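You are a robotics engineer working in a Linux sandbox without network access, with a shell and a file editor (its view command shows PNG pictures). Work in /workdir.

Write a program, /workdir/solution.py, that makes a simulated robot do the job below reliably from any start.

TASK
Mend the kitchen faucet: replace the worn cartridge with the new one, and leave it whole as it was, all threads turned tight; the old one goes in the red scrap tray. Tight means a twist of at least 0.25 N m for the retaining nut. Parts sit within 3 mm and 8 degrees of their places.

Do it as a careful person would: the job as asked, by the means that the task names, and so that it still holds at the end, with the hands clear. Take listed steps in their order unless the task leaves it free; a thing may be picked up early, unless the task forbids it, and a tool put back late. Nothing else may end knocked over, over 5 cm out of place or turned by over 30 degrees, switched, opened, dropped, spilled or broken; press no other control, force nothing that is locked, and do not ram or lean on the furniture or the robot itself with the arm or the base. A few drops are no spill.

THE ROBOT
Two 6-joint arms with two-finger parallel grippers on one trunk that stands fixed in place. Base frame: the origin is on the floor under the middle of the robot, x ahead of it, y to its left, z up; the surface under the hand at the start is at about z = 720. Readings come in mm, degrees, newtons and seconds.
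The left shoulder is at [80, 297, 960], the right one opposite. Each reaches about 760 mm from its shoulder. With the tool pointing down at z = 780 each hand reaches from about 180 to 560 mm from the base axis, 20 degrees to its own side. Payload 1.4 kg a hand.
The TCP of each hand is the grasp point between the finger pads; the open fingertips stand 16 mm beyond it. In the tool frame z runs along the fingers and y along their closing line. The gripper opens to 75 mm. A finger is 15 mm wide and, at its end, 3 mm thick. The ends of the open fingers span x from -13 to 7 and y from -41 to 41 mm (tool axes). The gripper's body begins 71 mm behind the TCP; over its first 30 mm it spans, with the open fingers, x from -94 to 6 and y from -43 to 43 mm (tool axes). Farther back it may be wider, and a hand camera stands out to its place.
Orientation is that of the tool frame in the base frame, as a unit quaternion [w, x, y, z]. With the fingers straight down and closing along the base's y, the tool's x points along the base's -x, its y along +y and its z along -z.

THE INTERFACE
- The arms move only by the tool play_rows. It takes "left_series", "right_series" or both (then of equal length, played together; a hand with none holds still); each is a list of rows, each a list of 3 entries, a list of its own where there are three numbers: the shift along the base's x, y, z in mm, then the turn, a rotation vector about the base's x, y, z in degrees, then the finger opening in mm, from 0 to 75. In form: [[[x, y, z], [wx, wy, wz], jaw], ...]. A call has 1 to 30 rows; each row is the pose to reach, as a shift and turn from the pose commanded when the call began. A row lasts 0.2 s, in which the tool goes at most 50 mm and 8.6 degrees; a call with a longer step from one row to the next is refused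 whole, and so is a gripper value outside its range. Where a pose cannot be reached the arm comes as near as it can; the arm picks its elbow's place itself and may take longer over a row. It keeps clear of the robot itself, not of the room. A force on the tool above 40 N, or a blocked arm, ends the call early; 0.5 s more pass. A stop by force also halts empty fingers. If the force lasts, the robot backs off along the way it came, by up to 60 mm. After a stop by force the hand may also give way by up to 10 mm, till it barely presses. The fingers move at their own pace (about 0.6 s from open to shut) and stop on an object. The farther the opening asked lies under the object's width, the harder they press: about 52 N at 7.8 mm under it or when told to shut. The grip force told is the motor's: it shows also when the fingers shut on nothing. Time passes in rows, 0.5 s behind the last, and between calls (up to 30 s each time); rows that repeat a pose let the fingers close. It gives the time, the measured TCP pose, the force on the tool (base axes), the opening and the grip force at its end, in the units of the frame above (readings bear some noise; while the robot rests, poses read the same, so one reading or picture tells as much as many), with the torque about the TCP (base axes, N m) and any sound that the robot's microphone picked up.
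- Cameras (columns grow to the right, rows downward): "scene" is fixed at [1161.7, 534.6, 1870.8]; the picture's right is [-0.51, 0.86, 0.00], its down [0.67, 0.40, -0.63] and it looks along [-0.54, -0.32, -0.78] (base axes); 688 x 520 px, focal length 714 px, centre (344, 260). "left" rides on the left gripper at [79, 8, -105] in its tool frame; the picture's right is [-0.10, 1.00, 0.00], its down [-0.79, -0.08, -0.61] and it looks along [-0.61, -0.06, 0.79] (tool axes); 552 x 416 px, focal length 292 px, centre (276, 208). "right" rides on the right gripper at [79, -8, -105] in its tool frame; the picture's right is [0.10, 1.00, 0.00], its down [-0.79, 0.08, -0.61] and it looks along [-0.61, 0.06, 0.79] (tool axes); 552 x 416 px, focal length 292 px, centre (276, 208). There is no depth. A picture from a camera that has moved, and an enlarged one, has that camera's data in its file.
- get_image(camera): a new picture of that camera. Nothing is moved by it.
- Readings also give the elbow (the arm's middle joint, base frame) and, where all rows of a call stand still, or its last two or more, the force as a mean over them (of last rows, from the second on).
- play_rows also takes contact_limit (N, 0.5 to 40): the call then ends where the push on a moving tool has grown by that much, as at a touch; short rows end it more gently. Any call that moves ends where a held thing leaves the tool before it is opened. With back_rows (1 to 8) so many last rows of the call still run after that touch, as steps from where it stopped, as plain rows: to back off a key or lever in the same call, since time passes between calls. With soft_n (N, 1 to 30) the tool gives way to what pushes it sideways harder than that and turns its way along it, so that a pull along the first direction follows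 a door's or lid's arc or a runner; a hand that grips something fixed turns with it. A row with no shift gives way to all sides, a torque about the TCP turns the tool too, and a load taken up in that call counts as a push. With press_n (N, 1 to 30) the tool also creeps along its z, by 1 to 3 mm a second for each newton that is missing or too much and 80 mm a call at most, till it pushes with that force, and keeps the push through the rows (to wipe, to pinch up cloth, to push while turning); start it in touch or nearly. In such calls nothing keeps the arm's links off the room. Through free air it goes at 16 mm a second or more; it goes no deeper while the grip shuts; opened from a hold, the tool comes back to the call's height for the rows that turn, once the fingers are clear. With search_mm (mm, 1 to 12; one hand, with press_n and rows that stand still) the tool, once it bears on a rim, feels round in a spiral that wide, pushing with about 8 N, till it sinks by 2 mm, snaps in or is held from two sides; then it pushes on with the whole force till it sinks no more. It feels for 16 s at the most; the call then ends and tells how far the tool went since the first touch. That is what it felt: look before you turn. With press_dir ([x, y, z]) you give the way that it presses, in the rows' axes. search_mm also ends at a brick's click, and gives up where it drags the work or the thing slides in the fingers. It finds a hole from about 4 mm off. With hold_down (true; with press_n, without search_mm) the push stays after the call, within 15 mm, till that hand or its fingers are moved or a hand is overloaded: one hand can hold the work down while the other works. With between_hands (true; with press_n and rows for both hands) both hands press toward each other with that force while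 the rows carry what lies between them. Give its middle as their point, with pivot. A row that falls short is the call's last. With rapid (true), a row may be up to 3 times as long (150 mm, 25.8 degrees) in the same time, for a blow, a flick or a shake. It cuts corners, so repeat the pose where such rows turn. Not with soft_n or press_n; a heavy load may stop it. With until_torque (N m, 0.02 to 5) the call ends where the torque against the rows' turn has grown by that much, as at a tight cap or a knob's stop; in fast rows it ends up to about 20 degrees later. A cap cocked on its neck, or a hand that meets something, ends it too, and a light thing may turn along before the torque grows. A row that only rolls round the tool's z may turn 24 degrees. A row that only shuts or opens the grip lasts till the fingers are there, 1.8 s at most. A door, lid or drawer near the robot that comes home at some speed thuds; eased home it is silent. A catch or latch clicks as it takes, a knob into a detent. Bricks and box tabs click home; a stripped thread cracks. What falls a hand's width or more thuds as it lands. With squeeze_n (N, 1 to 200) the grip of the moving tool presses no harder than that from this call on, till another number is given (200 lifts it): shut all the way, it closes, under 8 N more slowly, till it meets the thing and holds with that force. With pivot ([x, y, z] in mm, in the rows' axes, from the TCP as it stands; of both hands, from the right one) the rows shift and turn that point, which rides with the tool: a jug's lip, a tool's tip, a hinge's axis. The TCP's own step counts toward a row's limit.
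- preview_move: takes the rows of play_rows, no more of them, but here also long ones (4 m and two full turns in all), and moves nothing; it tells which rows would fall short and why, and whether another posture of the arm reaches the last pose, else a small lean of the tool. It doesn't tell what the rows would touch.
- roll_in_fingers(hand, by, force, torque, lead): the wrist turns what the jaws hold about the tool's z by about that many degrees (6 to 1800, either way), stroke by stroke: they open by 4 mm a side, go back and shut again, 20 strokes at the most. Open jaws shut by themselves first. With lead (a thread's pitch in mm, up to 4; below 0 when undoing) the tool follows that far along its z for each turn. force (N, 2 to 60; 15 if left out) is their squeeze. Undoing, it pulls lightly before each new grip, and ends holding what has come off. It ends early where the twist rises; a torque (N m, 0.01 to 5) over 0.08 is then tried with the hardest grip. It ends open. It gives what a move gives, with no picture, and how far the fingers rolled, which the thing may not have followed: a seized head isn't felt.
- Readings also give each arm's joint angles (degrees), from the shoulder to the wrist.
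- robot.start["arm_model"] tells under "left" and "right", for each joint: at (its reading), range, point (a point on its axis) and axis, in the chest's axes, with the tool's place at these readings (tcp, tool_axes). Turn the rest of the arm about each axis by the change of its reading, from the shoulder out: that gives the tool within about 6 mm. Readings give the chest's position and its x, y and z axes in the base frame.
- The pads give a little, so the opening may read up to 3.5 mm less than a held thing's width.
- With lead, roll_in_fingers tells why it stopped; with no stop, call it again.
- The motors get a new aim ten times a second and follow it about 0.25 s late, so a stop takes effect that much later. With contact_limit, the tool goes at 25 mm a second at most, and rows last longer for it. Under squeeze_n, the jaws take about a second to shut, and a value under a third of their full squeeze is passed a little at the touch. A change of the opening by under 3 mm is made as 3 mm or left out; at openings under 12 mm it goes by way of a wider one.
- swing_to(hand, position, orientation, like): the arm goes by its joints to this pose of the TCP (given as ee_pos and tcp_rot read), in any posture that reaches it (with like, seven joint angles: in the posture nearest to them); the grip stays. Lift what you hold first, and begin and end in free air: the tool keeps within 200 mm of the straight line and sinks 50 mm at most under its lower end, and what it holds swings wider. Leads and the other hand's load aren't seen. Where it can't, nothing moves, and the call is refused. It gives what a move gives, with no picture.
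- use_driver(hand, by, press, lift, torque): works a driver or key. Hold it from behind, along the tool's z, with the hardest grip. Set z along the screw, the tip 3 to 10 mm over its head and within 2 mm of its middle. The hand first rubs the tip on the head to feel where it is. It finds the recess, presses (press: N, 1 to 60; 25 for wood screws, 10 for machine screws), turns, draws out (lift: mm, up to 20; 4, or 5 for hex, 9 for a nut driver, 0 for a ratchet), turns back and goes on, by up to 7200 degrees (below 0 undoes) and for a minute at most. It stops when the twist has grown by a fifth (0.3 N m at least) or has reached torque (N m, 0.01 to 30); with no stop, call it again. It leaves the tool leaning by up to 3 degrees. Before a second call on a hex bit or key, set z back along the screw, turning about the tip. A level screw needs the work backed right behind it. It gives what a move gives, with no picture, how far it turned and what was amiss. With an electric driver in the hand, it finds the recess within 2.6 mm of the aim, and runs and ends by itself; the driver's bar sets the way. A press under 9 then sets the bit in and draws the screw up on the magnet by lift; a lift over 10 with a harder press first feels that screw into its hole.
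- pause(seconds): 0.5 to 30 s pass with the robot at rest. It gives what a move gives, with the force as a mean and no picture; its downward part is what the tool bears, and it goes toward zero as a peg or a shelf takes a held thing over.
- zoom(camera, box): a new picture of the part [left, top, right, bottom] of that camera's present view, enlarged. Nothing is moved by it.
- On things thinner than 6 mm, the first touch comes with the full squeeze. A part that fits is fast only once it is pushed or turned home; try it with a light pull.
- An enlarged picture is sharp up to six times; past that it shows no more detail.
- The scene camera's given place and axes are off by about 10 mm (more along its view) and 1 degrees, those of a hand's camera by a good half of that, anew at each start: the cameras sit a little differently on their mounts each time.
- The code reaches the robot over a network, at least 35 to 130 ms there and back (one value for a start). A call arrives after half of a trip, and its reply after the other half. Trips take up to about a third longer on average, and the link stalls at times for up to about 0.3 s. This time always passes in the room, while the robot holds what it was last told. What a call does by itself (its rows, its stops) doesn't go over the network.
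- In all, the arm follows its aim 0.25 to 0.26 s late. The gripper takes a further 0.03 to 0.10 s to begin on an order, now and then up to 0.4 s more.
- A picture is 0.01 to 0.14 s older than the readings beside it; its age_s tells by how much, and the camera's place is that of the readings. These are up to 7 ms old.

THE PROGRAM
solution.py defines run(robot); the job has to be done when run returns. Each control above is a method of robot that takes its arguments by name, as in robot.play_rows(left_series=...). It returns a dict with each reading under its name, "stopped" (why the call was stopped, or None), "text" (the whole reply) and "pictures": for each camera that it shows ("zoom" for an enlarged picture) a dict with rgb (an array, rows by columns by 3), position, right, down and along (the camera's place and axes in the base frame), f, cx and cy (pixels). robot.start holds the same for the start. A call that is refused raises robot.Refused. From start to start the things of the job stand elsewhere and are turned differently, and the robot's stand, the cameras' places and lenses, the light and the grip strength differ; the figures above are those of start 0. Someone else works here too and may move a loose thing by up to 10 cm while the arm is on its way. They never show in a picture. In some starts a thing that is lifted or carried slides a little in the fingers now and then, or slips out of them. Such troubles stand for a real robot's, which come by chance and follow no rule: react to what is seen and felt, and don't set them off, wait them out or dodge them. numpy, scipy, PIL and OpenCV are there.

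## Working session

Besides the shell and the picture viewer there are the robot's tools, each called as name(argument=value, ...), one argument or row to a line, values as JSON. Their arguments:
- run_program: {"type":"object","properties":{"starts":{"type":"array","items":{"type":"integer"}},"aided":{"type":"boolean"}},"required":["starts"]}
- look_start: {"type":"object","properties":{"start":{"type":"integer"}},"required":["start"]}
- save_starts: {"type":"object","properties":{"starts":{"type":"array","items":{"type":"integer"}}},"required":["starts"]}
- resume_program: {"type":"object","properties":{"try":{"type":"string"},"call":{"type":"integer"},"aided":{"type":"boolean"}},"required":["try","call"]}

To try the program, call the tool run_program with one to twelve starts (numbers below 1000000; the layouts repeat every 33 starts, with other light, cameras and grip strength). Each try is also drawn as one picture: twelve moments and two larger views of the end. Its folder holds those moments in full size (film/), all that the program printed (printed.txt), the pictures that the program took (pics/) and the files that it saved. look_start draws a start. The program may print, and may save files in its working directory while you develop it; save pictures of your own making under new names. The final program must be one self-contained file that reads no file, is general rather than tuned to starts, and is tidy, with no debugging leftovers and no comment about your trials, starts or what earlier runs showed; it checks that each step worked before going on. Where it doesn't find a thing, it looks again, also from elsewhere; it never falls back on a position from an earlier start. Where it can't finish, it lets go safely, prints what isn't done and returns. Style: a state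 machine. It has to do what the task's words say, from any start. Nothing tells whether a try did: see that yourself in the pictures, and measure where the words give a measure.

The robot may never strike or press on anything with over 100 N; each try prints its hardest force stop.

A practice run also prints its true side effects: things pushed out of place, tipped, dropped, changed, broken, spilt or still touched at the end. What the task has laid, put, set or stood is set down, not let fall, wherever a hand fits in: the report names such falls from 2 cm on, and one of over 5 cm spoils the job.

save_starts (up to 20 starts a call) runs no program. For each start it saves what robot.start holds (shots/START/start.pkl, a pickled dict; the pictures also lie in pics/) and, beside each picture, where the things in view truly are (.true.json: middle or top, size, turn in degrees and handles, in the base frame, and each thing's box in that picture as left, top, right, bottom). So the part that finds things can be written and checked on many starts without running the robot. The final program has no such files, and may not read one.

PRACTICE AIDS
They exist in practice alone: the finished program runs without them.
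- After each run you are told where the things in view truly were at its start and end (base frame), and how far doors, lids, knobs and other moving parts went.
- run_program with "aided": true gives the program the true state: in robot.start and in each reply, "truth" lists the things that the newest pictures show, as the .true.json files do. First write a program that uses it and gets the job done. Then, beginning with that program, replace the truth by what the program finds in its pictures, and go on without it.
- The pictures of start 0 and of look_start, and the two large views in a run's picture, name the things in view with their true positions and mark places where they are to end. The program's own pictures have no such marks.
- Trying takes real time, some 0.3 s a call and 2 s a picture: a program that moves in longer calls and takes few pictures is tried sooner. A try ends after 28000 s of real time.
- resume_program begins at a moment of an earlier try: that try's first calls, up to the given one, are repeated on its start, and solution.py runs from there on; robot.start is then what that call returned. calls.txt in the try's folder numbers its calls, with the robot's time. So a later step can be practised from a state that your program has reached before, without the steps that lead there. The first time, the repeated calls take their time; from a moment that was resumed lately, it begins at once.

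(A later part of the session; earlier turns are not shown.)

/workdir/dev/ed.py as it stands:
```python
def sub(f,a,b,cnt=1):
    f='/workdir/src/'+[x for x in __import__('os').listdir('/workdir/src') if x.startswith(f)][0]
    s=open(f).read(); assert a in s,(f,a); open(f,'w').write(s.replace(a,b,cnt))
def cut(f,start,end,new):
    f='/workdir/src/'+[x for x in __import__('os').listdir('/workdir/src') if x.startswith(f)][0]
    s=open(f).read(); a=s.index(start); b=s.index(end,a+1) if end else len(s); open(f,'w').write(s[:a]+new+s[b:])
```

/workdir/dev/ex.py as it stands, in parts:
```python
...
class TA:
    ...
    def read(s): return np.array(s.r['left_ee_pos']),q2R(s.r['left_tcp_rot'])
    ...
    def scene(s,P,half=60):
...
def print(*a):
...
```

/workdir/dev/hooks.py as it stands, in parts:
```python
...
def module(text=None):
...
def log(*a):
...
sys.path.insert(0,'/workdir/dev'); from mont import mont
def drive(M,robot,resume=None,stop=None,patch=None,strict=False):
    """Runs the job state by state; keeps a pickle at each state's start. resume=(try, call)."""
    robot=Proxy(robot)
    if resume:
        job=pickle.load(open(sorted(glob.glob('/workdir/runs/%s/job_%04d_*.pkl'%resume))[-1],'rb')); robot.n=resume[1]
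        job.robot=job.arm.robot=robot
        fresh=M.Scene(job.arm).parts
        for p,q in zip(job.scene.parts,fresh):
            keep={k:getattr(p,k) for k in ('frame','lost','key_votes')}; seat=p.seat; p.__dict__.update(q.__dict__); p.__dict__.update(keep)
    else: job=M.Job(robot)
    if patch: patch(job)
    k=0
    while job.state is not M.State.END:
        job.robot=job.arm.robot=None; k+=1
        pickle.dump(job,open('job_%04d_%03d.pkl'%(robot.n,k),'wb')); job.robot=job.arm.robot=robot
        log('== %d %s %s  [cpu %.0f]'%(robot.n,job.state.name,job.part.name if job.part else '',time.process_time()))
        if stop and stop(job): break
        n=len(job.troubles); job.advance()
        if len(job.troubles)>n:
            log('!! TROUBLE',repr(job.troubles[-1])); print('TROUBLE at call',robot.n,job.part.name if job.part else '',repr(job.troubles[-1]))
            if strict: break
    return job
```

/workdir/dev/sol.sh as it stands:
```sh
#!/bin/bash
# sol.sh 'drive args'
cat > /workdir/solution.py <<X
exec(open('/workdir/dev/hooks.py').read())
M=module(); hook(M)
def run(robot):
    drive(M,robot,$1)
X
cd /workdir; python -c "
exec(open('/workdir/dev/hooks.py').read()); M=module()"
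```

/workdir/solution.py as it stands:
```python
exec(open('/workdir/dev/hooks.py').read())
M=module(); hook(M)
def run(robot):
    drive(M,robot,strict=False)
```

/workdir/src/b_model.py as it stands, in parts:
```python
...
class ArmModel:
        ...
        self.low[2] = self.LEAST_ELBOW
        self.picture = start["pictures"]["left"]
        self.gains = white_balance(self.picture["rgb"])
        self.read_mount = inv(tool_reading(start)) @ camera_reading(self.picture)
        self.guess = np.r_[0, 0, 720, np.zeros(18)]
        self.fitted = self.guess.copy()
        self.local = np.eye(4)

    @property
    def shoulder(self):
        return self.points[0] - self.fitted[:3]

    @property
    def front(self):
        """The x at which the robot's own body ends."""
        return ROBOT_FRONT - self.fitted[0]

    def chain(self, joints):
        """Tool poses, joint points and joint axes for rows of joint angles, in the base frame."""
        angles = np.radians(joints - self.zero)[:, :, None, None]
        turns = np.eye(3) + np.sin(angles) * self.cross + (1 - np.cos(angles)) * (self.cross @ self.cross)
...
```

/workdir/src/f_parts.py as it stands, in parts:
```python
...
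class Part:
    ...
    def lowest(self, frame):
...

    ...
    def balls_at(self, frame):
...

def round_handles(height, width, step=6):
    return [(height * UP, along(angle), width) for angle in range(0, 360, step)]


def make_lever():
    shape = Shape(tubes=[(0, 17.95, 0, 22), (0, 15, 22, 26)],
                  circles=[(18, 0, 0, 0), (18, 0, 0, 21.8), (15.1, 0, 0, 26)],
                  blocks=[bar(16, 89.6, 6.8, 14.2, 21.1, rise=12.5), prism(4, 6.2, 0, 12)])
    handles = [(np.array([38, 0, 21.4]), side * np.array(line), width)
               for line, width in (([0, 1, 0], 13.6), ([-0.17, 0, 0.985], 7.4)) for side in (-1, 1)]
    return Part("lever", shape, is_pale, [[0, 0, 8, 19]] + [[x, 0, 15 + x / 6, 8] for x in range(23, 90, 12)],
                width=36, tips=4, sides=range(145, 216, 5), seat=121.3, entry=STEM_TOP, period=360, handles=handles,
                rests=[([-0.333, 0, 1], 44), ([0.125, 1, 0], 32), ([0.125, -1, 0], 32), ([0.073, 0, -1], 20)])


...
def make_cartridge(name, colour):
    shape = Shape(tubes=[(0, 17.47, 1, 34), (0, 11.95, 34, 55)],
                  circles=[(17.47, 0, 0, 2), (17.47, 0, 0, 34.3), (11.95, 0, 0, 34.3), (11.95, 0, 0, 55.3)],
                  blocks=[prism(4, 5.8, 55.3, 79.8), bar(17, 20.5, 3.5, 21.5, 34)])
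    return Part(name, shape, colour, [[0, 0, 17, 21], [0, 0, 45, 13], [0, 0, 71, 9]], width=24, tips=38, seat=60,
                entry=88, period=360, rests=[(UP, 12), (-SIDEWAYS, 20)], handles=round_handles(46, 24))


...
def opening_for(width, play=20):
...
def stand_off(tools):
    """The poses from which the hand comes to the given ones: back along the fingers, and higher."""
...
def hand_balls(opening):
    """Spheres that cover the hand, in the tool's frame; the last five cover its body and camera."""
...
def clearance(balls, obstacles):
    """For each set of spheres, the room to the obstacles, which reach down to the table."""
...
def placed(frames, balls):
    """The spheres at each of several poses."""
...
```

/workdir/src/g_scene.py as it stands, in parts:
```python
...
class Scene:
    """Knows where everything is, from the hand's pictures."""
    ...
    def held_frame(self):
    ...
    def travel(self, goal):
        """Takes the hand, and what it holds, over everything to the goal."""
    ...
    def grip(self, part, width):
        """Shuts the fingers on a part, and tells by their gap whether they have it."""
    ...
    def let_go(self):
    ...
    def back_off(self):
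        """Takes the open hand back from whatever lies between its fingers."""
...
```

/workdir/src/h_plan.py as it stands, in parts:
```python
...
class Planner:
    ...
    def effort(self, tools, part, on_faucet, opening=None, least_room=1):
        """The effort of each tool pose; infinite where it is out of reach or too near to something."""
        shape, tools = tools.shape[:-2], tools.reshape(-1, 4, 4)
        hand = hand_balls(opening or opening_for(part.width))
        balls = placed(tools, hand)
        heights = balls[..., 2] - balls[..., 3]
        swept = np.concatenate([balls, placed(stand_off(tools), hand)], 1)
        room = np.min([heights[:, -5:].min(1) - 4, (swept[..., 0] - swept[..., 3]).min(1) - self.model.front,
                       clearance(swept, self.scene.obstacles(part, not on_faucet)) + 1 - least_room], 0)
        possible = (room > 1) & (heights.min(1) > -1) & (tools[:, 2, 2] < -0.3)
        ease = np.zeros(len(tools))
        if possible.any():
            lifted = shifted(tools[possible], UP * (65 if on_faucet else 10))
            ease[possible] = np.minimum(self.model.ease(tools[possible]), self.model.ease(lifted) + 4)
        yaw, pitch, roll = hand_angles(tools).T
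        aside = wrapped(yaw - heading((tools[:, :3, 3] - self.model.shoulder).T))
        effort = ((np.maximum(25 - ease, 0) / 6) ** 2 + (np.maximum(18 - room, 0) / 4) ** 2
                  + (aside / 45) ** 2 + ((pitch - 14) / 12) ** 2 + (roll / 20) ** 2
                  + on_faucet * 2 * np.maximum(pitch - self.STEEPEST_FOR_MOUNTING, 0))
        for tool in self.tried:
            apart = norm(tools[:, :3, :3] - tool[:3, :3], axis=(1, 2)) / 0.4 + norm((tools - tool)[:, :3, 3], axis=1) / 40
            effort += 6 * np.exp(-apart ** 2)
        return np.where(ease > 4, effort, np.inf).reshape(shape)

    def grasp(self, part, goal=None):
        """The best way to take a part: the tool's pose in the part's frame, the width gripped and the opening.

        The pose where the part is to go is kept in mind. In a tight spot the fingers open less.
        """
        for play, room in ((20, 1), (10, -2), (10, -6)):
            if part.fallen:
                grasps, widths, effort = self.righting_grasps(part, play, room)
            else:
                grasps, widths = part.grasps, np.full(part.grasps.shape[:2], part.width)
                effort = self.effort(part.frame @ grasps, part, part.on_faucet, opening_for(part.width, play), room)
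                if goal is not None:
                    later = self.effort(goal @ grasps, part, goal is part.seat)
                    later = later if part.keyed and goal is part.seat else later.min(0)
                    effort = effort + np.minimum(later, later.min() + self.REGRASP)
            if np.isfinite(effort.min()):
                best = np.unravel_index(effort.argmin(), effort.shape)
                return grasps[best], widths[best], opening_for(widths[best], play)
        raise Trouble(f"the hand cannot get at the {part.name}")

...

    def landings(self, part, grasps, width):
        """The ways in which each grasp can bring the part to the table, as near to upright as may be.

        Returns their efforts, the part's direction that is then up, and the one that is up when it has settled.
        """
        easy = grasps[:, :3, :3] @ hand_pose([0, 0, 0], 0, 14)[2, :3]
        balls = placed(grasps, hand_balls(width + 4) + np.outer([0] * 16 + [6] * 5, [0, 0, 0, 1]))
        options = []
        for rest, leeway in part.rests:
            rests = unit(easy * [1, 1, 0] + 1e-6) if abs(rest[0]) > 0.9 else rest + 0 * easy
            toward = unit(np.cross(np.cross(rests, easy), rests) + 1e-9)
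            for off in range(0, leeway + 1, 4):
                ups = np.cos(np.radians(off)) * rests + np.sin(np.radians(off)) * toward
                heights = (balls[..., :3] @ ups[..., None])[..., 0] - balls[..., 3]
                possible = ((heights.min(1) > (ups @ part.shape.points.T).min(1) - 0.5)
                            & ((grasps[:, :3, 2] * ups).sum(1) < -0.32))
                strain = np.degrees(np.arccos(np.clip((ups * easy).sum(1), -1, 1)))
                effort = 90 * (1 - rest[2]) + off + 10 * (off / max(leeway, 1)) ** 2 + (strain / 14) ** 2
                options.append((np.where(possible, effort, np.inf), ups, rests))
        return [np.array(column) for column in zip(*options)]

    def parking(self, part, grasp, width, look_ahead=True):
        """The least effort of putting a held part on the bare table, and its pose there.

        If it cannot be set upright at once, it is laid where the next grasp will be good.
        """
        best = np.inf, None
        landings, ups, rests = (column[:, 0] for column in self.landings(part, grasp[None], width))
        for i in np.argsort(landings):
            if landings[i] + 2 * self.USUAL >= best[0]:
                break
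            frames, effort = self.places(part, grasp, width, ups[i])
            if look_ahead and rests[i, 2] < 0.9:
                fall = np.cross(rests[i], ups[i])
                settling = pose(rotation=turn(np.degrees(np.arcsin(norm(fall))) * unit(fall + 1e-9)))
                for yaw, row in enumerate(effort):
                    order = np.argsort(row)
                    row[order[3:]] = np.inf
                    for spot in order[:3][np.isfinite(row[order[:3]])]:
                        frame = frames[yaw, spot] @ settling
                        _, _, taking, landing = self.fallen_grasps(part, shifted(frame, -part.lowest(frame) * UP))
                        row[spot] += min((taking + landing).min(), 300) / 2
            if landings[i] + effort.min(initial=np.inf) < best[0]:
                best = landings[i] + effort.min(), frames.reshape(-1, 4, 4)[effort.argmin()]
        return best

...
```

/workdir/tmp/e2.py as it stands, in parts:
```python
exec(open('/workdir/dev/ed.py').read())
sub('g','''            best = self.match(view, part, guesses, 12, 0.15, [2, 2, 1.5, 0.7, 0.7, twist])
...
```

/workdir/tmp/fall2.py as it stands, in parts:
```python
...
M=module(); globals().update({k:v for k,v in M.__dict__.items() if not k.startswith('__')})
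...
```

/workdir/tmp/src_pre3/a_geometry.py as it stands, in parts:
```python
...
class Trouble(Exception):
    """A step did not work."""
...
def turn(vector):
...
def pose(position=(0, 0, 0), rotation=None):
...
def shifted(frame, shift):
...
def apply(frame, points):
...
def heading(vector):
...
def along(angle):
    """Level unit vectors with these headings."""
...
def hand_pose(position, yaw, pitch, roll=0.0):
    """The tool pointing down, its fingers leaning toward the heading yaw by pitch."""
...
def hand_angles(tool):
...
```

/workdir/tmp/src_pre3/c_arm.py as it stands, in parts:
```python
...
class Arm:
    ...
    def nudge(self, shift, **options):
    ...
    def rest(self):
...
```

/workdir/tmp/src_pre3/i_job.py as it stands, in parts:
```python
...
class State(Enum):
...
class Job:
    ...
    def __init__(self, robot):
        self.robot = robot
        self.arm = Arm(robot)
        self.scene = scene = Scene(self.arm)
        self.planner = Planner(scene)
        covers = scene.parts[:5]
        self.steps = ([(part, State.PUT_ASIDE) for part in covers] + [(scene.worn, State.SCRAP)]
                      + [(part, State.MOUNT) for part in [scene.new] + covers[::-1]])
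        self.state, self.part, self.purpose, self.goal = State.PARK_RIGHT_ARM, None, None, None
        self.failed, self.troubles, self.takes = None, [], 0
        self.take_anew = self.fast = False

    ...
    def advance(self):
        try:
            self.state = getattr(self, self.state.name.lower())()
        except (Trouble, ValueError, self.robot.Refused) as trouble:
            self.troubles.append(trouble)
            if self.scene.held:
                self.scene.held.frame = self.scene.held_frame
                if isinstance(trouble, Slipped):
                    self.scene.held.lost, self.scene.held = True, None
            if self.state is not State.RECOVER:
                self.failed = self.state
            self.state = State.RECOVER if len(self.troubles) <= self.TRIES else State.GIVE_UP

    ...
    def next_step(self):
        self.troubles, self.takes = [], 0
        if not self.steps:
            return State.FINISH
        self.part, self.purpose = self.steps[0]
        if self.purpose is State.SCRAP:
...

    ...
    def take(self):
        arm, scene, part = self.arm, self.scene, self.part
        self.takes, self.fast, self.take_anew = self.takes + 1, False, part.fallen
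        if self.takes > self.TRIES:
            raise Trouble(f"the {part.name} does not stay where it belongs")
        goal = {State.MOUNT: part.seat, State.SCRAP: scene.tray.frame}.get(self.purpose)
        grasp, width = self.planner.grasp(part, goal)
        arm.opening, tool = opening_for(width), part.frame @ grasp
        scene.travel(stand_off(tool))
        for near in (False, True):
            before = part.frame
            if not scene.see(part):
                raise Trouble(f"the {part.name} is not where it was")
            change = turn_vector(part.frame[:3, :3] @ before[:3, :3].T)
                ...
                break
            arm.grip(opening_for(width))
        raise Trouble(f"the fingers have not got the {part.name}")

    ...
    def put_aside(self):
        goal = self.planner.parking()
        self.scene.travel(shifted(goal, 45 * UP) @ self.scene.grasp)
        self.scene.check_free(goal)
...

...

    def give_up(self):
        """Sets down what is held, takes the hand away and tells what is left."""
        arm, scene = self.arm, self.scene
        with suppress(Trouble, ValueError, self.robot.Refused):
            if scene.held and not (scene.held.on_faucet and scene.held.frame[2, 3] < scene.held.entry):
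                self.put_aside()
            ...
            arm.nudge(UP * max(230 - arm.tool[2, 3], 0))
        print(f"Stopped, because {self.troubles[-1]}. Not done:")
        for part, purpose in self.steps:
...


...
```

```bash
cd /workdir; cat > tmp/e4.py <<'X'
exec(open('/workdir/dev/ed.py').read())
cut('h','        for tool in self.tried:','        return np.where(ease > 4','')
cut('h','    def grasp(self, part, goal=None):','    def landings(','''    def repetition(self, tools):
        """An extra effort for poses like those from which the part has been tried for before."""
        return sum(8 * np.exp(-(((tools - tool)[..., :3, :] / [0.5, 0.5, 0.5, 40]) ** 2).sum((-2, -1)))
                   for tool in self.tried)

    def grasp(self, part, goal=None):
        """The best way to take a part: the tool's pose in the part's frame, the width gripped and the opening.

        The pose where the part is to go is kept in mind. In a tight spot the fingers open less.
        """
        for play, room in ((20, 1), (10, -2), (10, -6)):
            if part.fallen:
                grasps, widths, effort = self.righting_grasps(part, play, room)
            else:
                grasps, widths = part.grasps, np.full(part.grasps.shape[:2], part.width)
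                tools = part.frame @ grasps
                effort = self.effort(tools, part, part.on_faucet, opening_for(part.width, play), room)
                effort += self.repetition(tools)
                if goal is not None:
                    later = self.effort(goal @ grasps, part, goal is part.seat)
                    later = later if part.keyed and goal is part.seat else later.min(0)
                    effort += np.minimum(later, later.min() + self.REGRASP)
            if np.isfinite(effort.min()):
                best = np.unravel_index(effort.argmin(), effort.shape)
                self.tried.append(part.frame @ grasps[best])
                return grasps[best], widths[best], opening_for(widths[best], play)
        raise Trouble(f"the hand cannot get at the {part.name}")

    def fallen_grasps(self, part, frame, play=20, room=1):
        """Grasps on a fallen part, their widths and efforts, and the least efforts of putting it down again."""
        floor, found = max(part.lowest(frame), 0), []
        for point, line, width in part.handles:
            line = frame[:3, :3] @ line
            if abs(line[2]) > 0.72:
                continue
            square = hand_pose(apply(frame, point), heading(line) - 90, 0, np.degrees(np.arcsin(line[2])))
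            tools = np.array([square @ pose(rotation=turn([0, -pitch, 0])) @ pose(-PAD) for pitch in range(-40, 61, 5)])
            tools[:, 2, 3] = np.maximum(tools[:, 2, 3], floor + 3 - tools[:, 2, :3] @ FINGERTIP)
            effort = self.effort(tools, part, False, opening_for(width, play), room) + 40 * line[2] ** 2
            if norm(point - part.balls[0, :3]) > part.balls[0, 3] + 10:
                effort[clearance(placed(tools, hand_balls(width)), part.balls_at(frame)[:1]) < 0] = np.inf
            grasps = inv(frame) @ tools
            found.append((grasps, np.full(len(tools), width), effort + self.repetition(tools),
                          self.landings(part, grasps, width)[0].min(0)))
        return map(np.concatenate, zip(*found))

    def righting_grasps(self, part, play, room):
        """Grasps on a fallen part, their widths, and the efforts of taking it so and putting it down better."""
        grasps, widths, taking, landing = self.fallen_grasps(part, part.frame, play, room)
        effort, weighed = np.full(len(grasps), np.inf), set()
        for i in np.argsort(taking + landing):
            if taking[i] + landing[i] + 2 * self.USUAL < effort.min() and landing[i].round(1) not in weighed:
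                weighed.add(landing[i].round(1))
                effort[i] = taking[i] + self.parking(part, grasps[i], widths[i], look_ahead=False)[0]
        return grasps, widths, effort

''')
sub('h','''                effort = 90 * (1 - rest[2]) + off''','''                effort = urgency * (1 - rest[2]) + off''')
sub('h','''        options = []
        for rest, leeway''','''        options, urgency = [], 90 + 40 * len(self.tried)
        for rest, leeway''')
sub('h','''min((taking + landing).min(), 300) / 2''','''min((taking + landing).min(), 500) / 2''')
sub('f','''    @property
    def round(self):
        return self.name != "lever"

''','')
sub('f','def round_handles(height, width, step=6):','def round_handles(height, width, step=10):')
sub('f','''    handles = [(np.array([38, 0, 21.4]), side * np.array(line), width)
               for line, width in (([0, 1, 0], 13.6), ([-0.17, 0, 0.985], 7.4)) for side in (-1, 1)]
''','''    handles = [(np.array([x, 0, 15 + x / 6]), side * np.array(line), width) for x in (38, 62) for side in (-1, 1)
               for line, width in (([0, 1, 0], 13.6), ([-0.17, 0, 0.985], 7.4))] + round_handles(11, 36, 30)[2:5:1] + round_handles(11, 36, 30)[8:11]
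''')
sub('f','''round_handles(11, 36, 30)[2:5:1] + round_handles(11, 36, 30)[8:11]
''','''[]
''')
sub('f',''' + []
''','''
    handles += [(11 * UP, along(angle), 36) for angle in (60, 90, 120, 240, 270, 300)]
''')
sub('f','handles=round_handles(46, 24))','handles=round_handles(46, 24) + round_handles(11, 35, 20))')
X
python tmp/e4.py; python - <<'X'
exec(open('/workdir/dev/hooks.py').read()); M=module()
T=M.hand_pose([0,0,0],30,0,20); print(T[:3,1], M.heading(T[:3,1])-90, np.degrees(np.arcsin(T[2,1])))
X
sed -i 's/if not part.round or .cart. in name or True: //' tmp/fall2.py
(V=1 timeout 500 python tmp/fall2.py 31 0 11 0 > tmp/f0.txt 2>&1 & V=1 timeout 500 python tmp/fall2.py 31 1 3 14 > tmp/f1.txt 2>&1; wait); cat tmp/f0.txt tmp/f1.txt | cut -c1-150
```

```text
[-0.47  0.81  0.34] 30.000000000000014 19.999999999999996
11 lever up[0.1 1.  0. ] at[91. 81.] head 122 spout 129:
      pick w7/27 [-67.  35.  -1.] z35 put e81 [144.  80.] [-92.  13.  64.] up[-0.03  0.47  0.88] falls 32 ok1  t7
11 lever up[ 0.1 -1.   0. ] at[-70. 104.] head -152 spout 44:
      pick w7/27 [38. 15.  1.] z37 put e71 [128. 128.] [ 14.  14. -61.] up[-0.2  -0.52  0.83] falls 32 ok1  t6
11 lever up[ 0.1  0.  -1. ] at[-37. 109.] head -2 spout 85:
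      pick w14/34 [-2. 10.  0.] z20 put e222 [ 32. 144.] [ 16.  12. -67.] up[ 0.17  0.9  -0.4 ] falls 24
      pick w7/27 [ 4. 35.  1.] z32 put e70 [-112.  128.] [ 30.  -0. -59.] up[-0.39  0.46  0.8 ] falls 28 ok2  t23
11 dome up[1. 0. 0.] at[101. -17.] head -49 spout 107:
      pick w56/75 [-49.  45.  -0.] z36 put e175 [-64. 128.] [50. 37. -0.] up[ 0.99  0.   -0.14] falls 8
      pick w56/75 [ 37. -33. -24.] z36 put e22 [-80. 144.] [-10.  47.   0.] up[ 0.13 -0.05  0.99] falls 8 ok2  t41
11 dome up[-0. -0. -1.] at[  69. -142.] head 0 spout 129:
      pick w56/75 [-25.  45.   0.] z32 put e208 [-64. 128.] [-125.  -29.   -0.] up[-0.83  0.48 -0.28] falls 16
      pick w56/75 [ 42. -33. -24.] z36 put e22 [-80. 144.] [-20.  47.   0.] up[-0.09  0.11  0.99] falls 8 ok2  t24
11 nut up[1. 0. 0.] at[  62. -116.] head 51 spout 108:
      pick w49/69 [-134.    9.   30.] z34 put e158 [ 48. 112.] [ 94. -44.   0.] up[ 0.51 -0.29  0.81] falls 36 ok1  t13
11 nut up[-0. -0. -1.] at[-37. -96.] head 0 spout 51:
      pick w49/59 [-74.  40.  -0.] z22 put e260 [ 96. 160.] [111. -30.   0.] up[-0.47 -0.81 -0.34] falls 20
      pick w49/69 [-67.  -4.  30.] z34 put e62 [112. 128.] [-20.  49.  -0.] up[ 0.   -0.59  0.81] falls 36 ok2  t10
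11 new cartridge up[-1. -0. -0.] at[ 157. -105.] head 140 spout 125: TROUBLE the hand cannot get at the new cartridge STUCK0  t1
0 lever up[0.1 1.  0. ] at[72. 95.] head -3 spout 110:
      pick w7/27 [-14.  20.   1.] z33 put e73 [ 48. 144.] [ 16.   0. -57.] up[-0.26  0.53  0.81] falls 32 ok1  t6
0 lever up[ 0.1 -1.   0. ] at[-106.  -58.] head 173 spout 13: TROUBLE the hand cannot get at the lever STUCK0  t0
0 lever up[ 0.1  0.  -1. ] at[106.  12.] head 117 spout 109:
      pick w36/56 [-34.  20.   2.] z27 put e347 [128. 128.] [19. 20.  2.] up[ 0.07  0.   -1.  ] falls 0
      pick w14/34 [-10.  35.  -0.] z19 put e260 [144. 144.] [ 26.  -0. -66.] up[ 0.26 -0.91 -0.31] falls 20
      pick w7/27 [-5. 15.  1.] z34 put e75 [144. 128.] [ 14.  14. -65.] up[-0.22 -0.46  0.86] falls 28 ok3  t62
0 dome up[1. 0. 0.] at[136.  45.] head -37 spout 147:
      pick w56/75 [-42.  25.  11.] z38 put e158 [ 96. 112.] [83. 25. -0.] up[0.98 0.17 0.  ] falls 0
      pick w56/75 [ 76. -34. -12.] z36 put e22 [ 96. 112.] [-10.  47.  -0.] up[0.14 0.   0.99] falls 8 ok2  t36
0 dome up[-0. -0. -1.] at[119. 125.] head 0 spout 160:
      pick w56/75 [ 99. -40.   0.] z32 put e174 [112. 144.] [-81.  50.  -0.] up[-0.17 -0.98  0.  ] falls 0
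      pick w56/75 [-73. -19.  21.] z37 put e42 [112. 128.] [-11.  50.  -0.] up[ 0.06 -0.34  0.94] falls 20 ok2  t51
0 nut up[1. 0. 0.] at[-19. 119.] head -157 spout 89:
      pick w49/69 [23. 35.  0.] z34 put e89 [  0. 160.] [ 90. -39.   0.] up[0.28 0.   0.96] falls 16 ok1  t6
0 nut up[-0. -0. -1.] at[ 29. 111.] head 0 spout 96:
      pick w49/69 [-26.  45.   0.] z21 put e232 [  0. 160.] [ 66. -29.   0.] up[ 0.83  0.48 -0.28] falls 16
      pick w49/69 [-103.  -17.   32.] z33 put e48 [144. -80.] [12. 46.  0.] up[0.2  0.35 0.91] falls 24 ok2  t18
0 new cartridge up[-1. -0. -0.] at[-106.  -54.] head 142 spout -13:
      pick w35/45 [-43.   9.  30.] z30 put e203 [  64. -112.] [-12.  18.   0.] up[-0.86  0.5  -0.14] falls 8
      pick w24/44 [-22.  44.  14.] z28 put e56 [128.   0.] [-130.  -41.   -0.] up[-0.05  0.04  1.  ] falls 4 ok2  t22
('lever', (np.float64(0.0), np.float64(1.0), np.float64(0.0))) ok1 ok1
('lever', (np.float64(0.0), np.float64(-1.0), np.float64(0.0))) ok1 STUCK0
('lever', (np.float64(0.0), np.float64(0.0), np.float64(-1.0))) ok2 ok3
('dome', (np.float64(1.0), np.float64(0.0), np.float64(0.0))) ok2 ok2
('dome', (np.float64(-0.0), np.float64(-0.0), np.float64(-1.0))) ok2 ok2
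('nut', (np.float64(1.0), np.float64(0.0), np.float64(0.0))) ok1 ok1
('nut', (np.float64(-0.0), np.float64(-0.0), np.float64(-1.0))) ok2 ok2
('new cartridge', (np.float64(-1.0), np.float64(-0.0), np.float64(-0.0))) STUCK0 ok2
3 lever up[0.1 1.  0. ] at[ -7. 127.] head -135 spout 84:
      pick w7/27 [35.  5. -1.] z37 put e81 [  80. -176.] [-46.  16.  47.] up[-0.25  0.69  0.68] falls 44 ok1  t17
3 lever up[ 0.1 -1.   0. ] at[123.  39.] head 14 spout 132: TROUBLE the hand cannot get at the lever STUCK0  t0
3 lever up[ 0.1  0.  -1. ] at[-99.  10.] head -129 spout -8:
      pick w36/46 [-97.  45.  -3.] z25 put e221 [ 64. 144.] [ 40.  -5. -44.] up[-0.12  0.87 -0.48] falls 32
      pick w7/27 [-20.  40.   2.] z32 put e68 [-128.  128.] [ 36.  -1. -62.] up[-0.41  0.39  0.83] falls 24 ok2  t13
3 dome up[1. 0. 0.] at[-123.   91.] head -58 spout 56:
      pick w56/75 [-58.  20.  -0.] z38 put e148 [-144.   96.] [50. 20. -0.] up[1. 0. 0.] falls 0
      pick w56/75 [ 43. -34. -12.] z36 put e22 [ 96. 112.] [-0. 47. -0.] up[ 0.14 -0.02  0.99] falls 8 ok2  t16
3 dome up[-0. -0. -1.] at[-25. 111.] head 0 spout 77:
      pick w56/75 [ 99. -40.  -0.] z32 put e164 [-144.   96.] [52. 46. -0.] up[ 0.86 -0.5  -0.07] falls 4
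      pick w56/75 [ 45. -34. -12.] z36 put e22 [-96. 112.] [10. 47. -0.] up[ 0.11 -0.09  0.99] falls 8 ok2  t31
3 nut up[1. 0. 0.] at[ 52. 128.] head -29 spout 123:
      pick w49/69 [-29.  20.  -0.] z35 put e177 [ 64. 128.] [90. 20. -0.] up[1. 0. 0.] falls 0
      pick w49/69 [ 74. -26. -34.] z32 put e30 [128. 112.] [-21.  44.  -0.] up[ 0.24 -0.14  0.96] falls 16 ok2  t19
3 nut up[-0. -0. -1.] at[ 96. 103.] head 0 spout 133:
      pick w49/69 [122. -30.   0.] z22 put e199 [112. 128.] [-54.  48.  -0.] up[-0.49 -0.85 -0.21] falls 12
      pick w49/69 [-51.  -4.  30.] z34 put e63 [112. 128.] [-20.  49.  -0.] up[ 0.   -0.59  0.81] falls 36 ok2  t17
3 new cartridge up[-1. -0. -0.] at[  85. -164.] head -132 spout 168:
      pick w35/55 [ 64.  26. -34.] z29 put e173 [ 112. -144.] [-21.  30.  -0.] up[-0.87 -0.5   0.  ] falls 0
      pick w24/44 [-31.  44.  14.] z28 put e57 [-176.  144.] [-110.  -41.   -0.] up[-0.07 -0.02  1.  ] falls 4 ok2  t24
14 lever up[0.1 1.  0. ] at[-42. 105.] head -164 spout 89:
      pick w7/27 [ 7. 10. -1.] z34 put e81 [144.  64.] [-110.   15.   56.] up[-0.23  0.59  0.78] falls 36 ok1  t12
14 lever up[ 0.1 -1.   0. ] at[-116.  115.] head 92 spout 106:
      pick w7/27 [-78.  -5.   1.] z34 put e68 [112. 128.] [ -4.  14. -62.] up[-0.37 -0.46  0.81] falls 28 ok1  t6
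14 lever up[ 0.1  0.  -1. ] at[-149.   19.] head -112 spout -8:
      pick w36/56 [-80.  45.  -3.] z25 put e221 [ 64. 144.] [ 40.  -5. -44.] up[-0.12  0.87 -0.48] falls 32
      pick w7/27 [-19.  15.   1.] z34 put e72 [-128.  128.] [ 13.  -1. -62.] up[-0.23  0.47  0.85] falls 28 ok2  t9
14 dome up[1. 0. 0.] at[ 40. 118.] head -87 spout 90:
      pick w56/75 [87. 29. 12.] z38 put e66 [128. 128.] [100. -44.   0.] up[ 0.27 -0.05  0.96] falls 16 ok1  t3
14 dome up[-0. -0. -1.] at[110. 121.] head 0 spout 151:
      pick w56/75 [ 87. -40.   0.] z32 put e169 [112. 144.] [-79.  50.   0.] up[-0.64  0.77  0.  ] falls 0
      pick w56/75 [-75. -25.  11.] z37 put e35 [128. 112.] [-11.  49.   0.] up[-0.21  0.18  0.96] falls 16 ok2  t41
14 nut up[1. 0. 0.] at[186. -42.] head 168 spout 184:
      pick w49/69 [-12.  25.   0.] z35 put e76 [-128. -112.] [-110.  -29.    0.] up[0.59 0.   0.81] falls 36 ok1  t2
14 nut up[-0. -0. -1.] at[128.  55.] head 0 spout 135:
      pick w49/69 [-57.  45.   0.] z21 put e206 [-128. -112.] [-95. -29.  -0.] up[-0.83 -0.48 -0.28] falls 16
      pick w49/69 [-95.  35.  -0.] z34 put e62 [-128. -112.] [-117.  -27.   -0.] up[-0.41 -0.23  0.88] falls 28 ok2  t20
14 new cartridge up[-1. -0. -0.] at[166. -48.] head -103 spout 171:
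      pick w24/44 [-106.    9.   20.] z31 put e176 [-112. -112.] [-82.  10.   0.] up[-0.94 -0.34  0.  ] falls 0
      pick w24/44 [-75. -19.  21.] z30 put e64 [144.  32.] [-89.  58.   0.] up[-0.16 -0.13  0.98] falls 12 ok2  t62
('lever', (np.float64(0.0), np.float64(1.0), np.float64(0.0))) ok1 ok1
('lever', (np.float64(0.0), np.float64(-1.0), np.float64(0.0))) STUCK0 ok1
('lever', (np.float64(0.0), np.float64(0.0), np.float64(-1.0))) ok2 ok2
('dome', (np.float64(1.0), np.float64(0.0), np.float64(0.0))) ok2 ok1
('dome', (np.float64(-0.0), np.float64(-0.0), np.float64(-1.0))) ok2 ok2
('nut', (np.float64(1.0), np.float64(0.0), np.float64(0.0))) ok2 ok1
('nut', (np.float64(-0.0), np.float64(-0.0), np.float64(-1.0))) ok2 ok2
('new cartridge', (np.float64(-1.0), np.float64(-0.0), np.float64(-0.0))) ok2 ok2
```

```bash
cd /workdir; cat > tmp/e5.py <<'X'
exec(open('/workdir/dev/ed.py').read())
sub('i','''        self.failed, self.troubles, self.takes = None, [], 0
''','''        self.failed, self.troubles = None, []
''')
sub('i','''        self.troubles, self.takes = [], 0
''','''        self.troubles, self.planner.tried = [], []
''')
sub('i','''        self.takes, self.fast, self.take_anew = self.takes + 1, False, part.fallen
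        if self.takes > self.TRIES:
''','''        self.fast, self.take_anew = False, part.fallen
        if len(self.planner.tried) > self.TRIES:
''')
sub('i','''        grasp, width = self.planner.grasp(part, goal)
        arm.opening, tool = opening_for(width), part.frame @ grasp
        scene.travel(stand_off(tool))
        for near in (False, True):
            before = part.frame
            if not scene.see(part):
''','''        grasp, width, opening = self.planner.grasp(part, goal)
        arm.opening, tool = opening, part.frame @ grasp
        scene.travel(stand_off(tool))
        for near in (False, True):
            before = part.frame
            if not scene.see(part, 0.38 if near else 0.48):
''')
sub('i','''            arm.grip(opening_for(width))
        raise Trouble(f"the fingers have not''','''            arm.grip(opening)
        raise Trouble(f"the fingers have not''')
sub('i','''        goal = self.planner.parking()
''','''        _, goal = self.planner.parking(self.part, self.scene.grasp, self.arm.gap)
        if goal is None:
            raise Trouble(f"there is no place to put the {self.part.name}")
''')
cut('i','''        with suppress(Trouble, ValueError, self.robot.Refused):
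            if scene.held and not''','''        print(f"Stopped''','''        for attempt in (self.put_aside, self.put_aside, self.put_aside, self.lower):
            with suppress(*self.mishaps):
                if scene.held:
                    if not scene.held.on_faucet or scene.held_frame[2, 3] > scene.held.clear - 5:
                        attempt()
                    scene.let_go()
        with suppress(*self.mishaps):
            arm.grip(opening_for(arm.gap))
            scene.back_off()
            arm.nudge(UP * max(230 - arm.tool[2, 3], 0))
''')
sub('i','''    def give_up(self):''','''    def lower(self):
        self.arm.nudge(-UP * max(self.part.lowest(self.scene.held_frame), 0), step=5, contact_limit=6)

    def give_up(self):''')
sub('i','''        except (Trouble, ValueError, self.robot.Refused) as trouble:''','''        except self.mishaps as trouble:''')
sub('i','''        self.robot = robot
        self.arm = Arm(robot)
''','''        self.robot, self.mishaps = robot, (Trouble, ValueError, robot.Refused)
        self.arm = Arm(robot)
''')
X
python tmp/e5.py
python - <<'X'
s=open('/workdir/dev/hooks.py').read()
s=s.replace("""        job.robot=job.arm.robot=None; k+=1
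        pickle.dump(job,open('job_%04d_%03d.pkl'%(robot.n,k),'wb')); job.robot=job.arm.robot=robot
""","""        job.robot=job.arm.robot=job.mishaps=None; k+=1
        pickle.dump(job,open('job_%04d_%03d.pkl'%(robot.n,k),'wb')); job.robot=job.arm.robot=robot
        job.mishaps=(M.Trouble,ValueError,robot.Refused)
        if each: each(job)
""").replace("patch=None,strict=False):","patch=None,strict=False,each=None):").replace("""        fresh=M.Scene(job.arm).parts""","""        job.planner.__dict__.setdefault('tried',[])
        fresh=M.Scene(job.arm).parts""").replace("""print('TROUBLE at call',robot.n,job.part.name if job.part else '',repr(job.troubles[-1]))""","""
            if not isinstance(job.troubles[-1],M.Trouble): log(''.join(traceback.format_exception(job.troubles[-1])))
            msg=(job.part.name if job.part else '',str(job.troubles[-1]))
            if msg!=getattr(robot.__dict__.get('last'),'v',None): print('TROUBLE at',robot.n,*msg)
            robot.last=types.SimpleNamespace(v=msg)""").replace("repr(job.troubles[-1])); \n","repr(job.troubles[-1]))\n")
s+='''
def dropper(M,names,seed=0):
    """Practice only: lets each named part go once in mid-air, and skips steps that then fail."""
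    done=set(); rng=np.random.default_rng(seed); mark={}
    def each(job):
        S,a,p=job.scene,job.arm,job.part; job.mishaps=(M.Trouble,ValueError,job.robot.Refused)
        if job.state is M.State.NEXT_STEP and p and p.name in mark: print('  RECOVERED',p.name,'calls',mark.pop(p.name),job.robot.n)
        if job.state is M.State.GIVE_UP and p.name in mark:
            print('  FAILED',p.name,'calls',mark.pop(p.name),job.robot.n,job.troubles[-1])
            if S.held:
                with M.suppress(M.Trouble): job.lower()
                S.let_go()
            job.steps=[s for s in job.steps if s[0] is not p]; job.state=M.State.NEXT_STEP
            if p.on_faucet: job.steps=[]
        if job.state in (M.State.PUT_ASIDE,M.State.SCRAP,M.State.MOUNT) and p.name in names and p.name not in done:
            done.add(p.name); rng=np.random.default_rng(int(abs(a.model.fitted[0])*1000)+len(done)+seed)
            with M.suppress(M.Trouble):
                if p.on_faucet: end=job.planner.parking(p,S.grasp,a.gap)[1][:3,3] if p is not S.worn else S.tray.frame[:3,3]
                else: end=S.held_frame[:3,3]
                at=end*rng.uniform(.45,1)*[1,1,0]; y,pi,r=M.hand_angles(a.aim)
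                T=M.hand_pose([0,0,0],M.heading(at-a.model.shoulder)+rng.uniform(-30,30),rng.uniform(5,45),rng.uniform(-25,25))
                T=M.shifted(T,at+[0,0,0]); T=M.shifted(T,M.UP*(rng.uniform(70,150)-p.lowest(T@M.inv(S.grasp))))
                S.travel(T)
            p.frame=S.held_frame; a.grip(75); p.lost=True; S.held=None; job.failed=job.state; job.state=M.State.RECOVER; mark[p.name]=job.robot.n
            log('!! DROP',p.name,p.frame[:3,3].round())
    return each
'''
open('/workdir/dev/hooks.py','w').write(s)
X
dev/sol.sh "each=dropper(M,['lever','dome','limit ring','nut','nylon ring','worn cartridge','new cartridge']),stop=lambda j: j.state is M.State.NEXT_STEP and len(j.steps)<=5 and (not j.steps or j.steps[0][0] is not j.scene.new) and j.part is j.scene.new"; sed -n '/^def drive/,/^def dropper/p' dev/hooks.py
```

```text
def drive(M,robot,resume=None,stop=None,patch=None,strict=False,each=None):
    """Runs the job state by state; keeps a pickle at each state's start. resume=(try, call)."""
    robot=Proxy(robot)
    if resume:
        job=pickle.load(open(sorted(glob.glob('/workdir/runs/%s/job_%04d_*.pkl'%resume))[-1],'rb')); robot.n=resume[1]
        job.robot=job.arm.robot=robot
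        job.planner.__dict__.setdefault('tried',[])
        fresh=M.Scene(job.arm).parts
        for p,q in zip(job.scene.parts,fresh):
            keep={k:getattr(p,k) for k in ('frame','lost','key_votes')}; seat=p.seat; p.__dict__.update(q.__dict__); p.__dict__.update(keep)
    else: job=M.Job(robot)
    if patch: patch(job)
    k=0
    while job.state is not M.State.END:
        job.robot=job.arm.robot=job.mishaps=None; k+=1
        pickle.dump(job,open('job_%04d_%03d.pkl'%(robot.n,k),'wb')); job.robot=job.arm.robot=robot
        job.mishaps=(M.Trouble,ValueError,robot.Refused)
        if each: each(job)
        log('== %d %s %s  [cpu %.0f]'%(robot.n,job.state.name,job.part.name if job.part else '',time.process_time()))
        if stop and stop(job): break
        n=len(job.troubles); job.advance()
        if len(job.troubles)>n:
            log('!! TROUBLE',repr(job.troubles[-1]))
            if not isinstance(job.troubles[-1],M.Trouble): log(''.join(traceback.format_exception(job.troubles[-1])))
            msg=(job.part.name if job.part else '',str(job.troubles[-1]))
            if msg!=getattr(robot.__dict__.get('last'),'v',None): print('TROUBLE at',robot.n,*msg)
            robot.last=types.SimpleNamespace(v=msg)
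            if strict: break
    return job

def dropper(M,names,seed=0):
```

run_program(
  starts=[0,1,7,8],
  aided=true,
)

```text
start 0: the program ran to its end; ended at 1280 s after 543 calls; force stops 0; side effects: fc dome on the floor; fc dome was dropped, not set down; fc worn was dropped, not set down; picture: runs/032_start0/film.png
truly, at the start (base frame, mm): new cartridge middle [425.0, 233.0, 760.0], turned 15.0 degrees; dome cover middle [480.0, 120.0, 817.0], turned 180.0 degrees; lever handle middle [480.0, 156.0, 857.0], turned 180.0 degrees; red scrap tray top [330.0, -30.0, 724.0], turned 177.0 degrees; scrap tray middle [330.0, -30.0, 737.0], turned 177.0 degrees; faucet leaflet middle [632.0, -142.0, 853.0], turned 173.0 degrees
truly, at the end (base frame, mm): new cartridge middle [331.0, -31.0, 764.0], turned -59.0 degrees; nylon ring middle [396.0, 261.0, 724.0], turned 46.0 degrees; retaining nut middle [561.0, 312.0, 732.0], turned 93.0 degrees; limit ring middle [577.0, 180.0, 724.0], turned -76.0 degrees; lever handle middle [319.0, 196.0, 730.0], turned -122.0 degrees; worn cartridge middle [480.0, 121.0, 820.0], turned -179.0 degrees; scrap tray middle [331.0, -30.0, 737.0], turned 177.0 degrees; short edge trim middle [707.0, 125.0, 740.0], turned -90.0 degrees; long edge trim middle [759.0, 125.0, 740.0], turned -90.0 degrees; faucet leaflet middle [632.0, -168.0, 853.0], turned 178.0 degrees; tee spacer middle [815.0, 115.0, 745.0], turned 180.0 degrees; tee spacer middle [815.0, 170.0, 745.0], turned 180.0 degrees; tee spacer middle [815.0, 225.0, 745.0], turned 180.0 degrees; corner block middle [843.0, 45.0, 740.0], turned -90.0 degrees; tee spacer middle [870.0, 115.0, 745.0], turned 180.0 degrees; tee spacer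 middle [870.0, 170.0, 745.0], turned 180.0 degrees
  RECOVERED lever calls 49 57
TROUBLE at 88 dome the hand cannot get at the dome
TROUBLE at 101 dome the fingers met something on their way to the dome
TROUBLE at 130 dome the hand cannot get at the dome
  FAILED dome calls 67 136 the hand cannot get at the dome
  RECOVERED limit ring calls 148 156
TROUBLE at 250 nut a place is out of reach
  FAILED nut calls 231 259 a place is out of reach
  RECOVERED nylon ring calls 273 281
  RECOVERED worn cartridge calls 295 477
TROUBLE at 479 new cartridge the new cartridge is not where it was
  RECOVERED new cartridge calls 510 543

start 1: the program ran to its end; ended at 1819 s after 942 calls; force stops 0; side effects: fc dome on the floor; fc cartridge was dropped, not set down; fc dome was dropped, not set down; picture: runs/032_start1/film.png
truly, at the start (base frame, mm): new cartridge middle [424.0, -4.0, 760.0], turned -120.0 degrees; dome cover middle [430.0, 120.0, 817.0], turned 180.0 degrees; lever handle middle [430.0, 156.0, 857.0], turned 180.0 degrees; red scrap tray top [280.0, -30.0, 724.0], turned 177.0 degrees; scrap tray middle [280.0, -30.0, 737.0], turned 177.0 degrees; short edge trim middle [657.0, 125.0, 740.0], turned -90.0 degrees; faucet leaflet middle [572.0, -237.0, 853.0], turned -174.0 degrees; long edge trim middle [709.0, 125.0, 740.0], turned -90.0 degrees
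truly, at the end (base frame, mm): new cartridge middle [430.0, 121.0, 820.0], turned 179.0 degrees; nylon ring middle [567.0, 130.0, 724.0], turned 171.0 degrees; retaining nut middle [532.0, 204.0, 732.0], turned -146.0 degrees; limit ring middle [495.0, -8.0, 724.0], turned 156.0 degrees; lever handle middle [93.0, 187.0, 60.0], turned -49.0 degrees; scrap tray middle [280.0, -30.0, 737.0], turned 177.0 degrees; short edge trim middle [657.0, 125.0, 740.0], turned -90.0 degrees; long edge trim middle [709.0, 125.0, 740.0], turned -90.0 degrees; tee spacer middle [765.0, 115.0, 745.0], turned 180.0 degrees; tee spacer middle [765.0, 170.0, 745.0], turned 180.0 degrees; faucet leaflet middle [572.0, -237.0, 853.0], turned -174.0 degrees; corner block middle [793.0, 45.0, 740.0], turned -90.0 degrees; tee spacer middle [820.0, 115.0, 745.0], turned 180.0 degrees; tee spacer middle [820.0, 170.0, 745.0], turned 180.0 degrees
TROUBLE at 83 lever the lever is nowhere to be seen
  FAILED lever calls 49 374 the lever is nowhere to be seen
TROUBLE at 423 dome the dome is nowhere to be seen
TROUBLE at 499 dome the dome is not where it was
TROUBLE at 530 dome the dome is nowhere to be seen
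TROUBLE at 555 dome the dome is not where it was
TROUBLE at 558 dome a place is out of reach
TROUBLE at 584 dome the dome is not where it was
TROUBLE at 630 dome the dome is nowhere to be seen
  FAILED dome calls 384 720 the dome is nowhere to be seen
  RECOVERED limit ring calls 731 739
  RECOVERED nut calls 810 818
  RECOVERED nylon ring calls 828 836
  RECOVERED worn cartridge calls 850 877
  RECOVERED new cartridge calls 888 942

start 7: the program ran to its end; ended at 1030 s after 634 calls; force stops 0; side effects: fc limit on the floor; picture: runs/032_start7/film.png
truly, at the start (base frame, mm): new cartridge middle [641.0, 63.0, 760.0], turned -28.0 degrees; dome cover middle [530.0, 170.0, 817.0], turned 180.0 degrees; lever handle middle [530.0, 206.0, 857.0], turned 180.0 degrees; red scrap tray top [380.0, 20.0, 724.0], turned 177.0 degrees; scrap tray middle [380.0, 20.0, 737.0], turned 177.0 degrees; faucet leaflet middle [525.0, -170.0, 853.0], turned 177.0 degrees
truly, at the end (base frame, mm): 
  RECOVERED lever calls 50 58
  RECOVERED dome calls 69 77
TROUBLE at 127 limit ring the limit ring is nowhere to be seen
  FAILED limit ring calls 87 424 the limit ring is nowhere to be seen
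  RECOVERED nut calls 498 524
  RECOVERED nylon ring calls 535 543
TROUBLE at 586 worn cartridge the fingers have not got the worn cartridge
TROUBLE at 589 worn cartridge a place is out of reach
  FAILED worn cartridge calls 556 615 a place is out of reach
TROUBLE at 615 new cartridge a place is out of reach
Stopped, because a place is out of reach. Not done:
- mount the new cartridge
- mount the nylon ring
- mount the nut
- mount the dome
- mount the lever

start 8: the program ran to its end; ended at 3073 s after 1394 calls; force stops 0; side effects: fc nut on the floor; fc limit on the floor; fc dome on the floor; fc nut was dropped, not set down; fc cartridge was dropped, not set down; fc dome was dropped, not set down; picture: runs/032_start8/film.png
truly, at the start (base frame, mm): new cartridge middle [491.0, -35.0, 760.0], turned 146.0 degrees; dome cover middle [530.0, 120.0, 817.0], turned 180.0 degrees; lever handle middle [530.0, 156.0, 857.0], turned 180.0 degrees; red scrap tray top [380.0, -30.0, 724.0], turned 177.0 degrees; scrap tray middle [380.0, -30.0, 737.0], turned 177.0 degrees; faucet leaflet middle [560.0, -206.0, 853.0], turned -179.0 degrees
truly, at the end (base frame, mm): new cartridge middle [530.0, 121.0, 820.0], turned -180.0 degrees; nylon ring middle [476.0, 209.0, 724.0], turned 177.0 degrees; lever handle middle [604.0, 249.0, 730.0], turned -86.0 degrees; worn cartridge middle [383.0, -29.0, 764.0], turned 69.0 degrees; red scrap tray top [381.0, -30.0, 724.0], turned 177.0 degrees; scrap tray middle [381.0, -30.0, 737.0], turned 177.0 degrees; short edge trim middle [757.0, 125.0, 740.0], turned -90.0 degrees; long edge trim middle [809.0, 125.0, 740.0], turned -90.0 degrees; faucet leaflet middle [560.0, -206.0, 853.0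], turned -179.0 degrees; tee spacer middle [865.0, 115.0, 745.0], turned 180.0 degrees; tee spacer middle [865.0, 170.0, 745.0], turned 180.0 degrees; tee spacer middle [865.0, 225.0, 745.0], turned 180.0 degrees; tee spacer middle [920.0, 115.0, 745.0], turned 180.0 degrees; tee spacer middle [920.0, 170.0, 745.0], turned 180.0 degrees; tee spacer middle [920.0, 225.0, 745.0], turned 180.0 degrees
  RECOVERED lever calls 49 173
TROUBLE at 223 dome the dome is nowhere to be seen
TROUBLE at 246 dome the dome is not where it was
TROUBLE at 269 dome the hand cannot get at the dome
  FAILED dome calls 183 283 the hand cannot get at the dome
TROUBLE at 329 limit ring the limit ring is nowhere to be seen
  FAILED limit ring calls 296 650 the limit ring is nowhere to be seen
TROUBLE at 774 nut the nut is not where it was
TROUBLE at 835 nut the nut is nowhere to be seen
TROUBLE at 1287 nut the nut is not where it was
  FAILED nut calls 723 1287 the nut is not where it was
  RECOVERED nylon ring calls 1300 1308
  RECOVERED worn cartridge calls 1322 1350
  RECOVERED new cartridge calls 1363 1394
```

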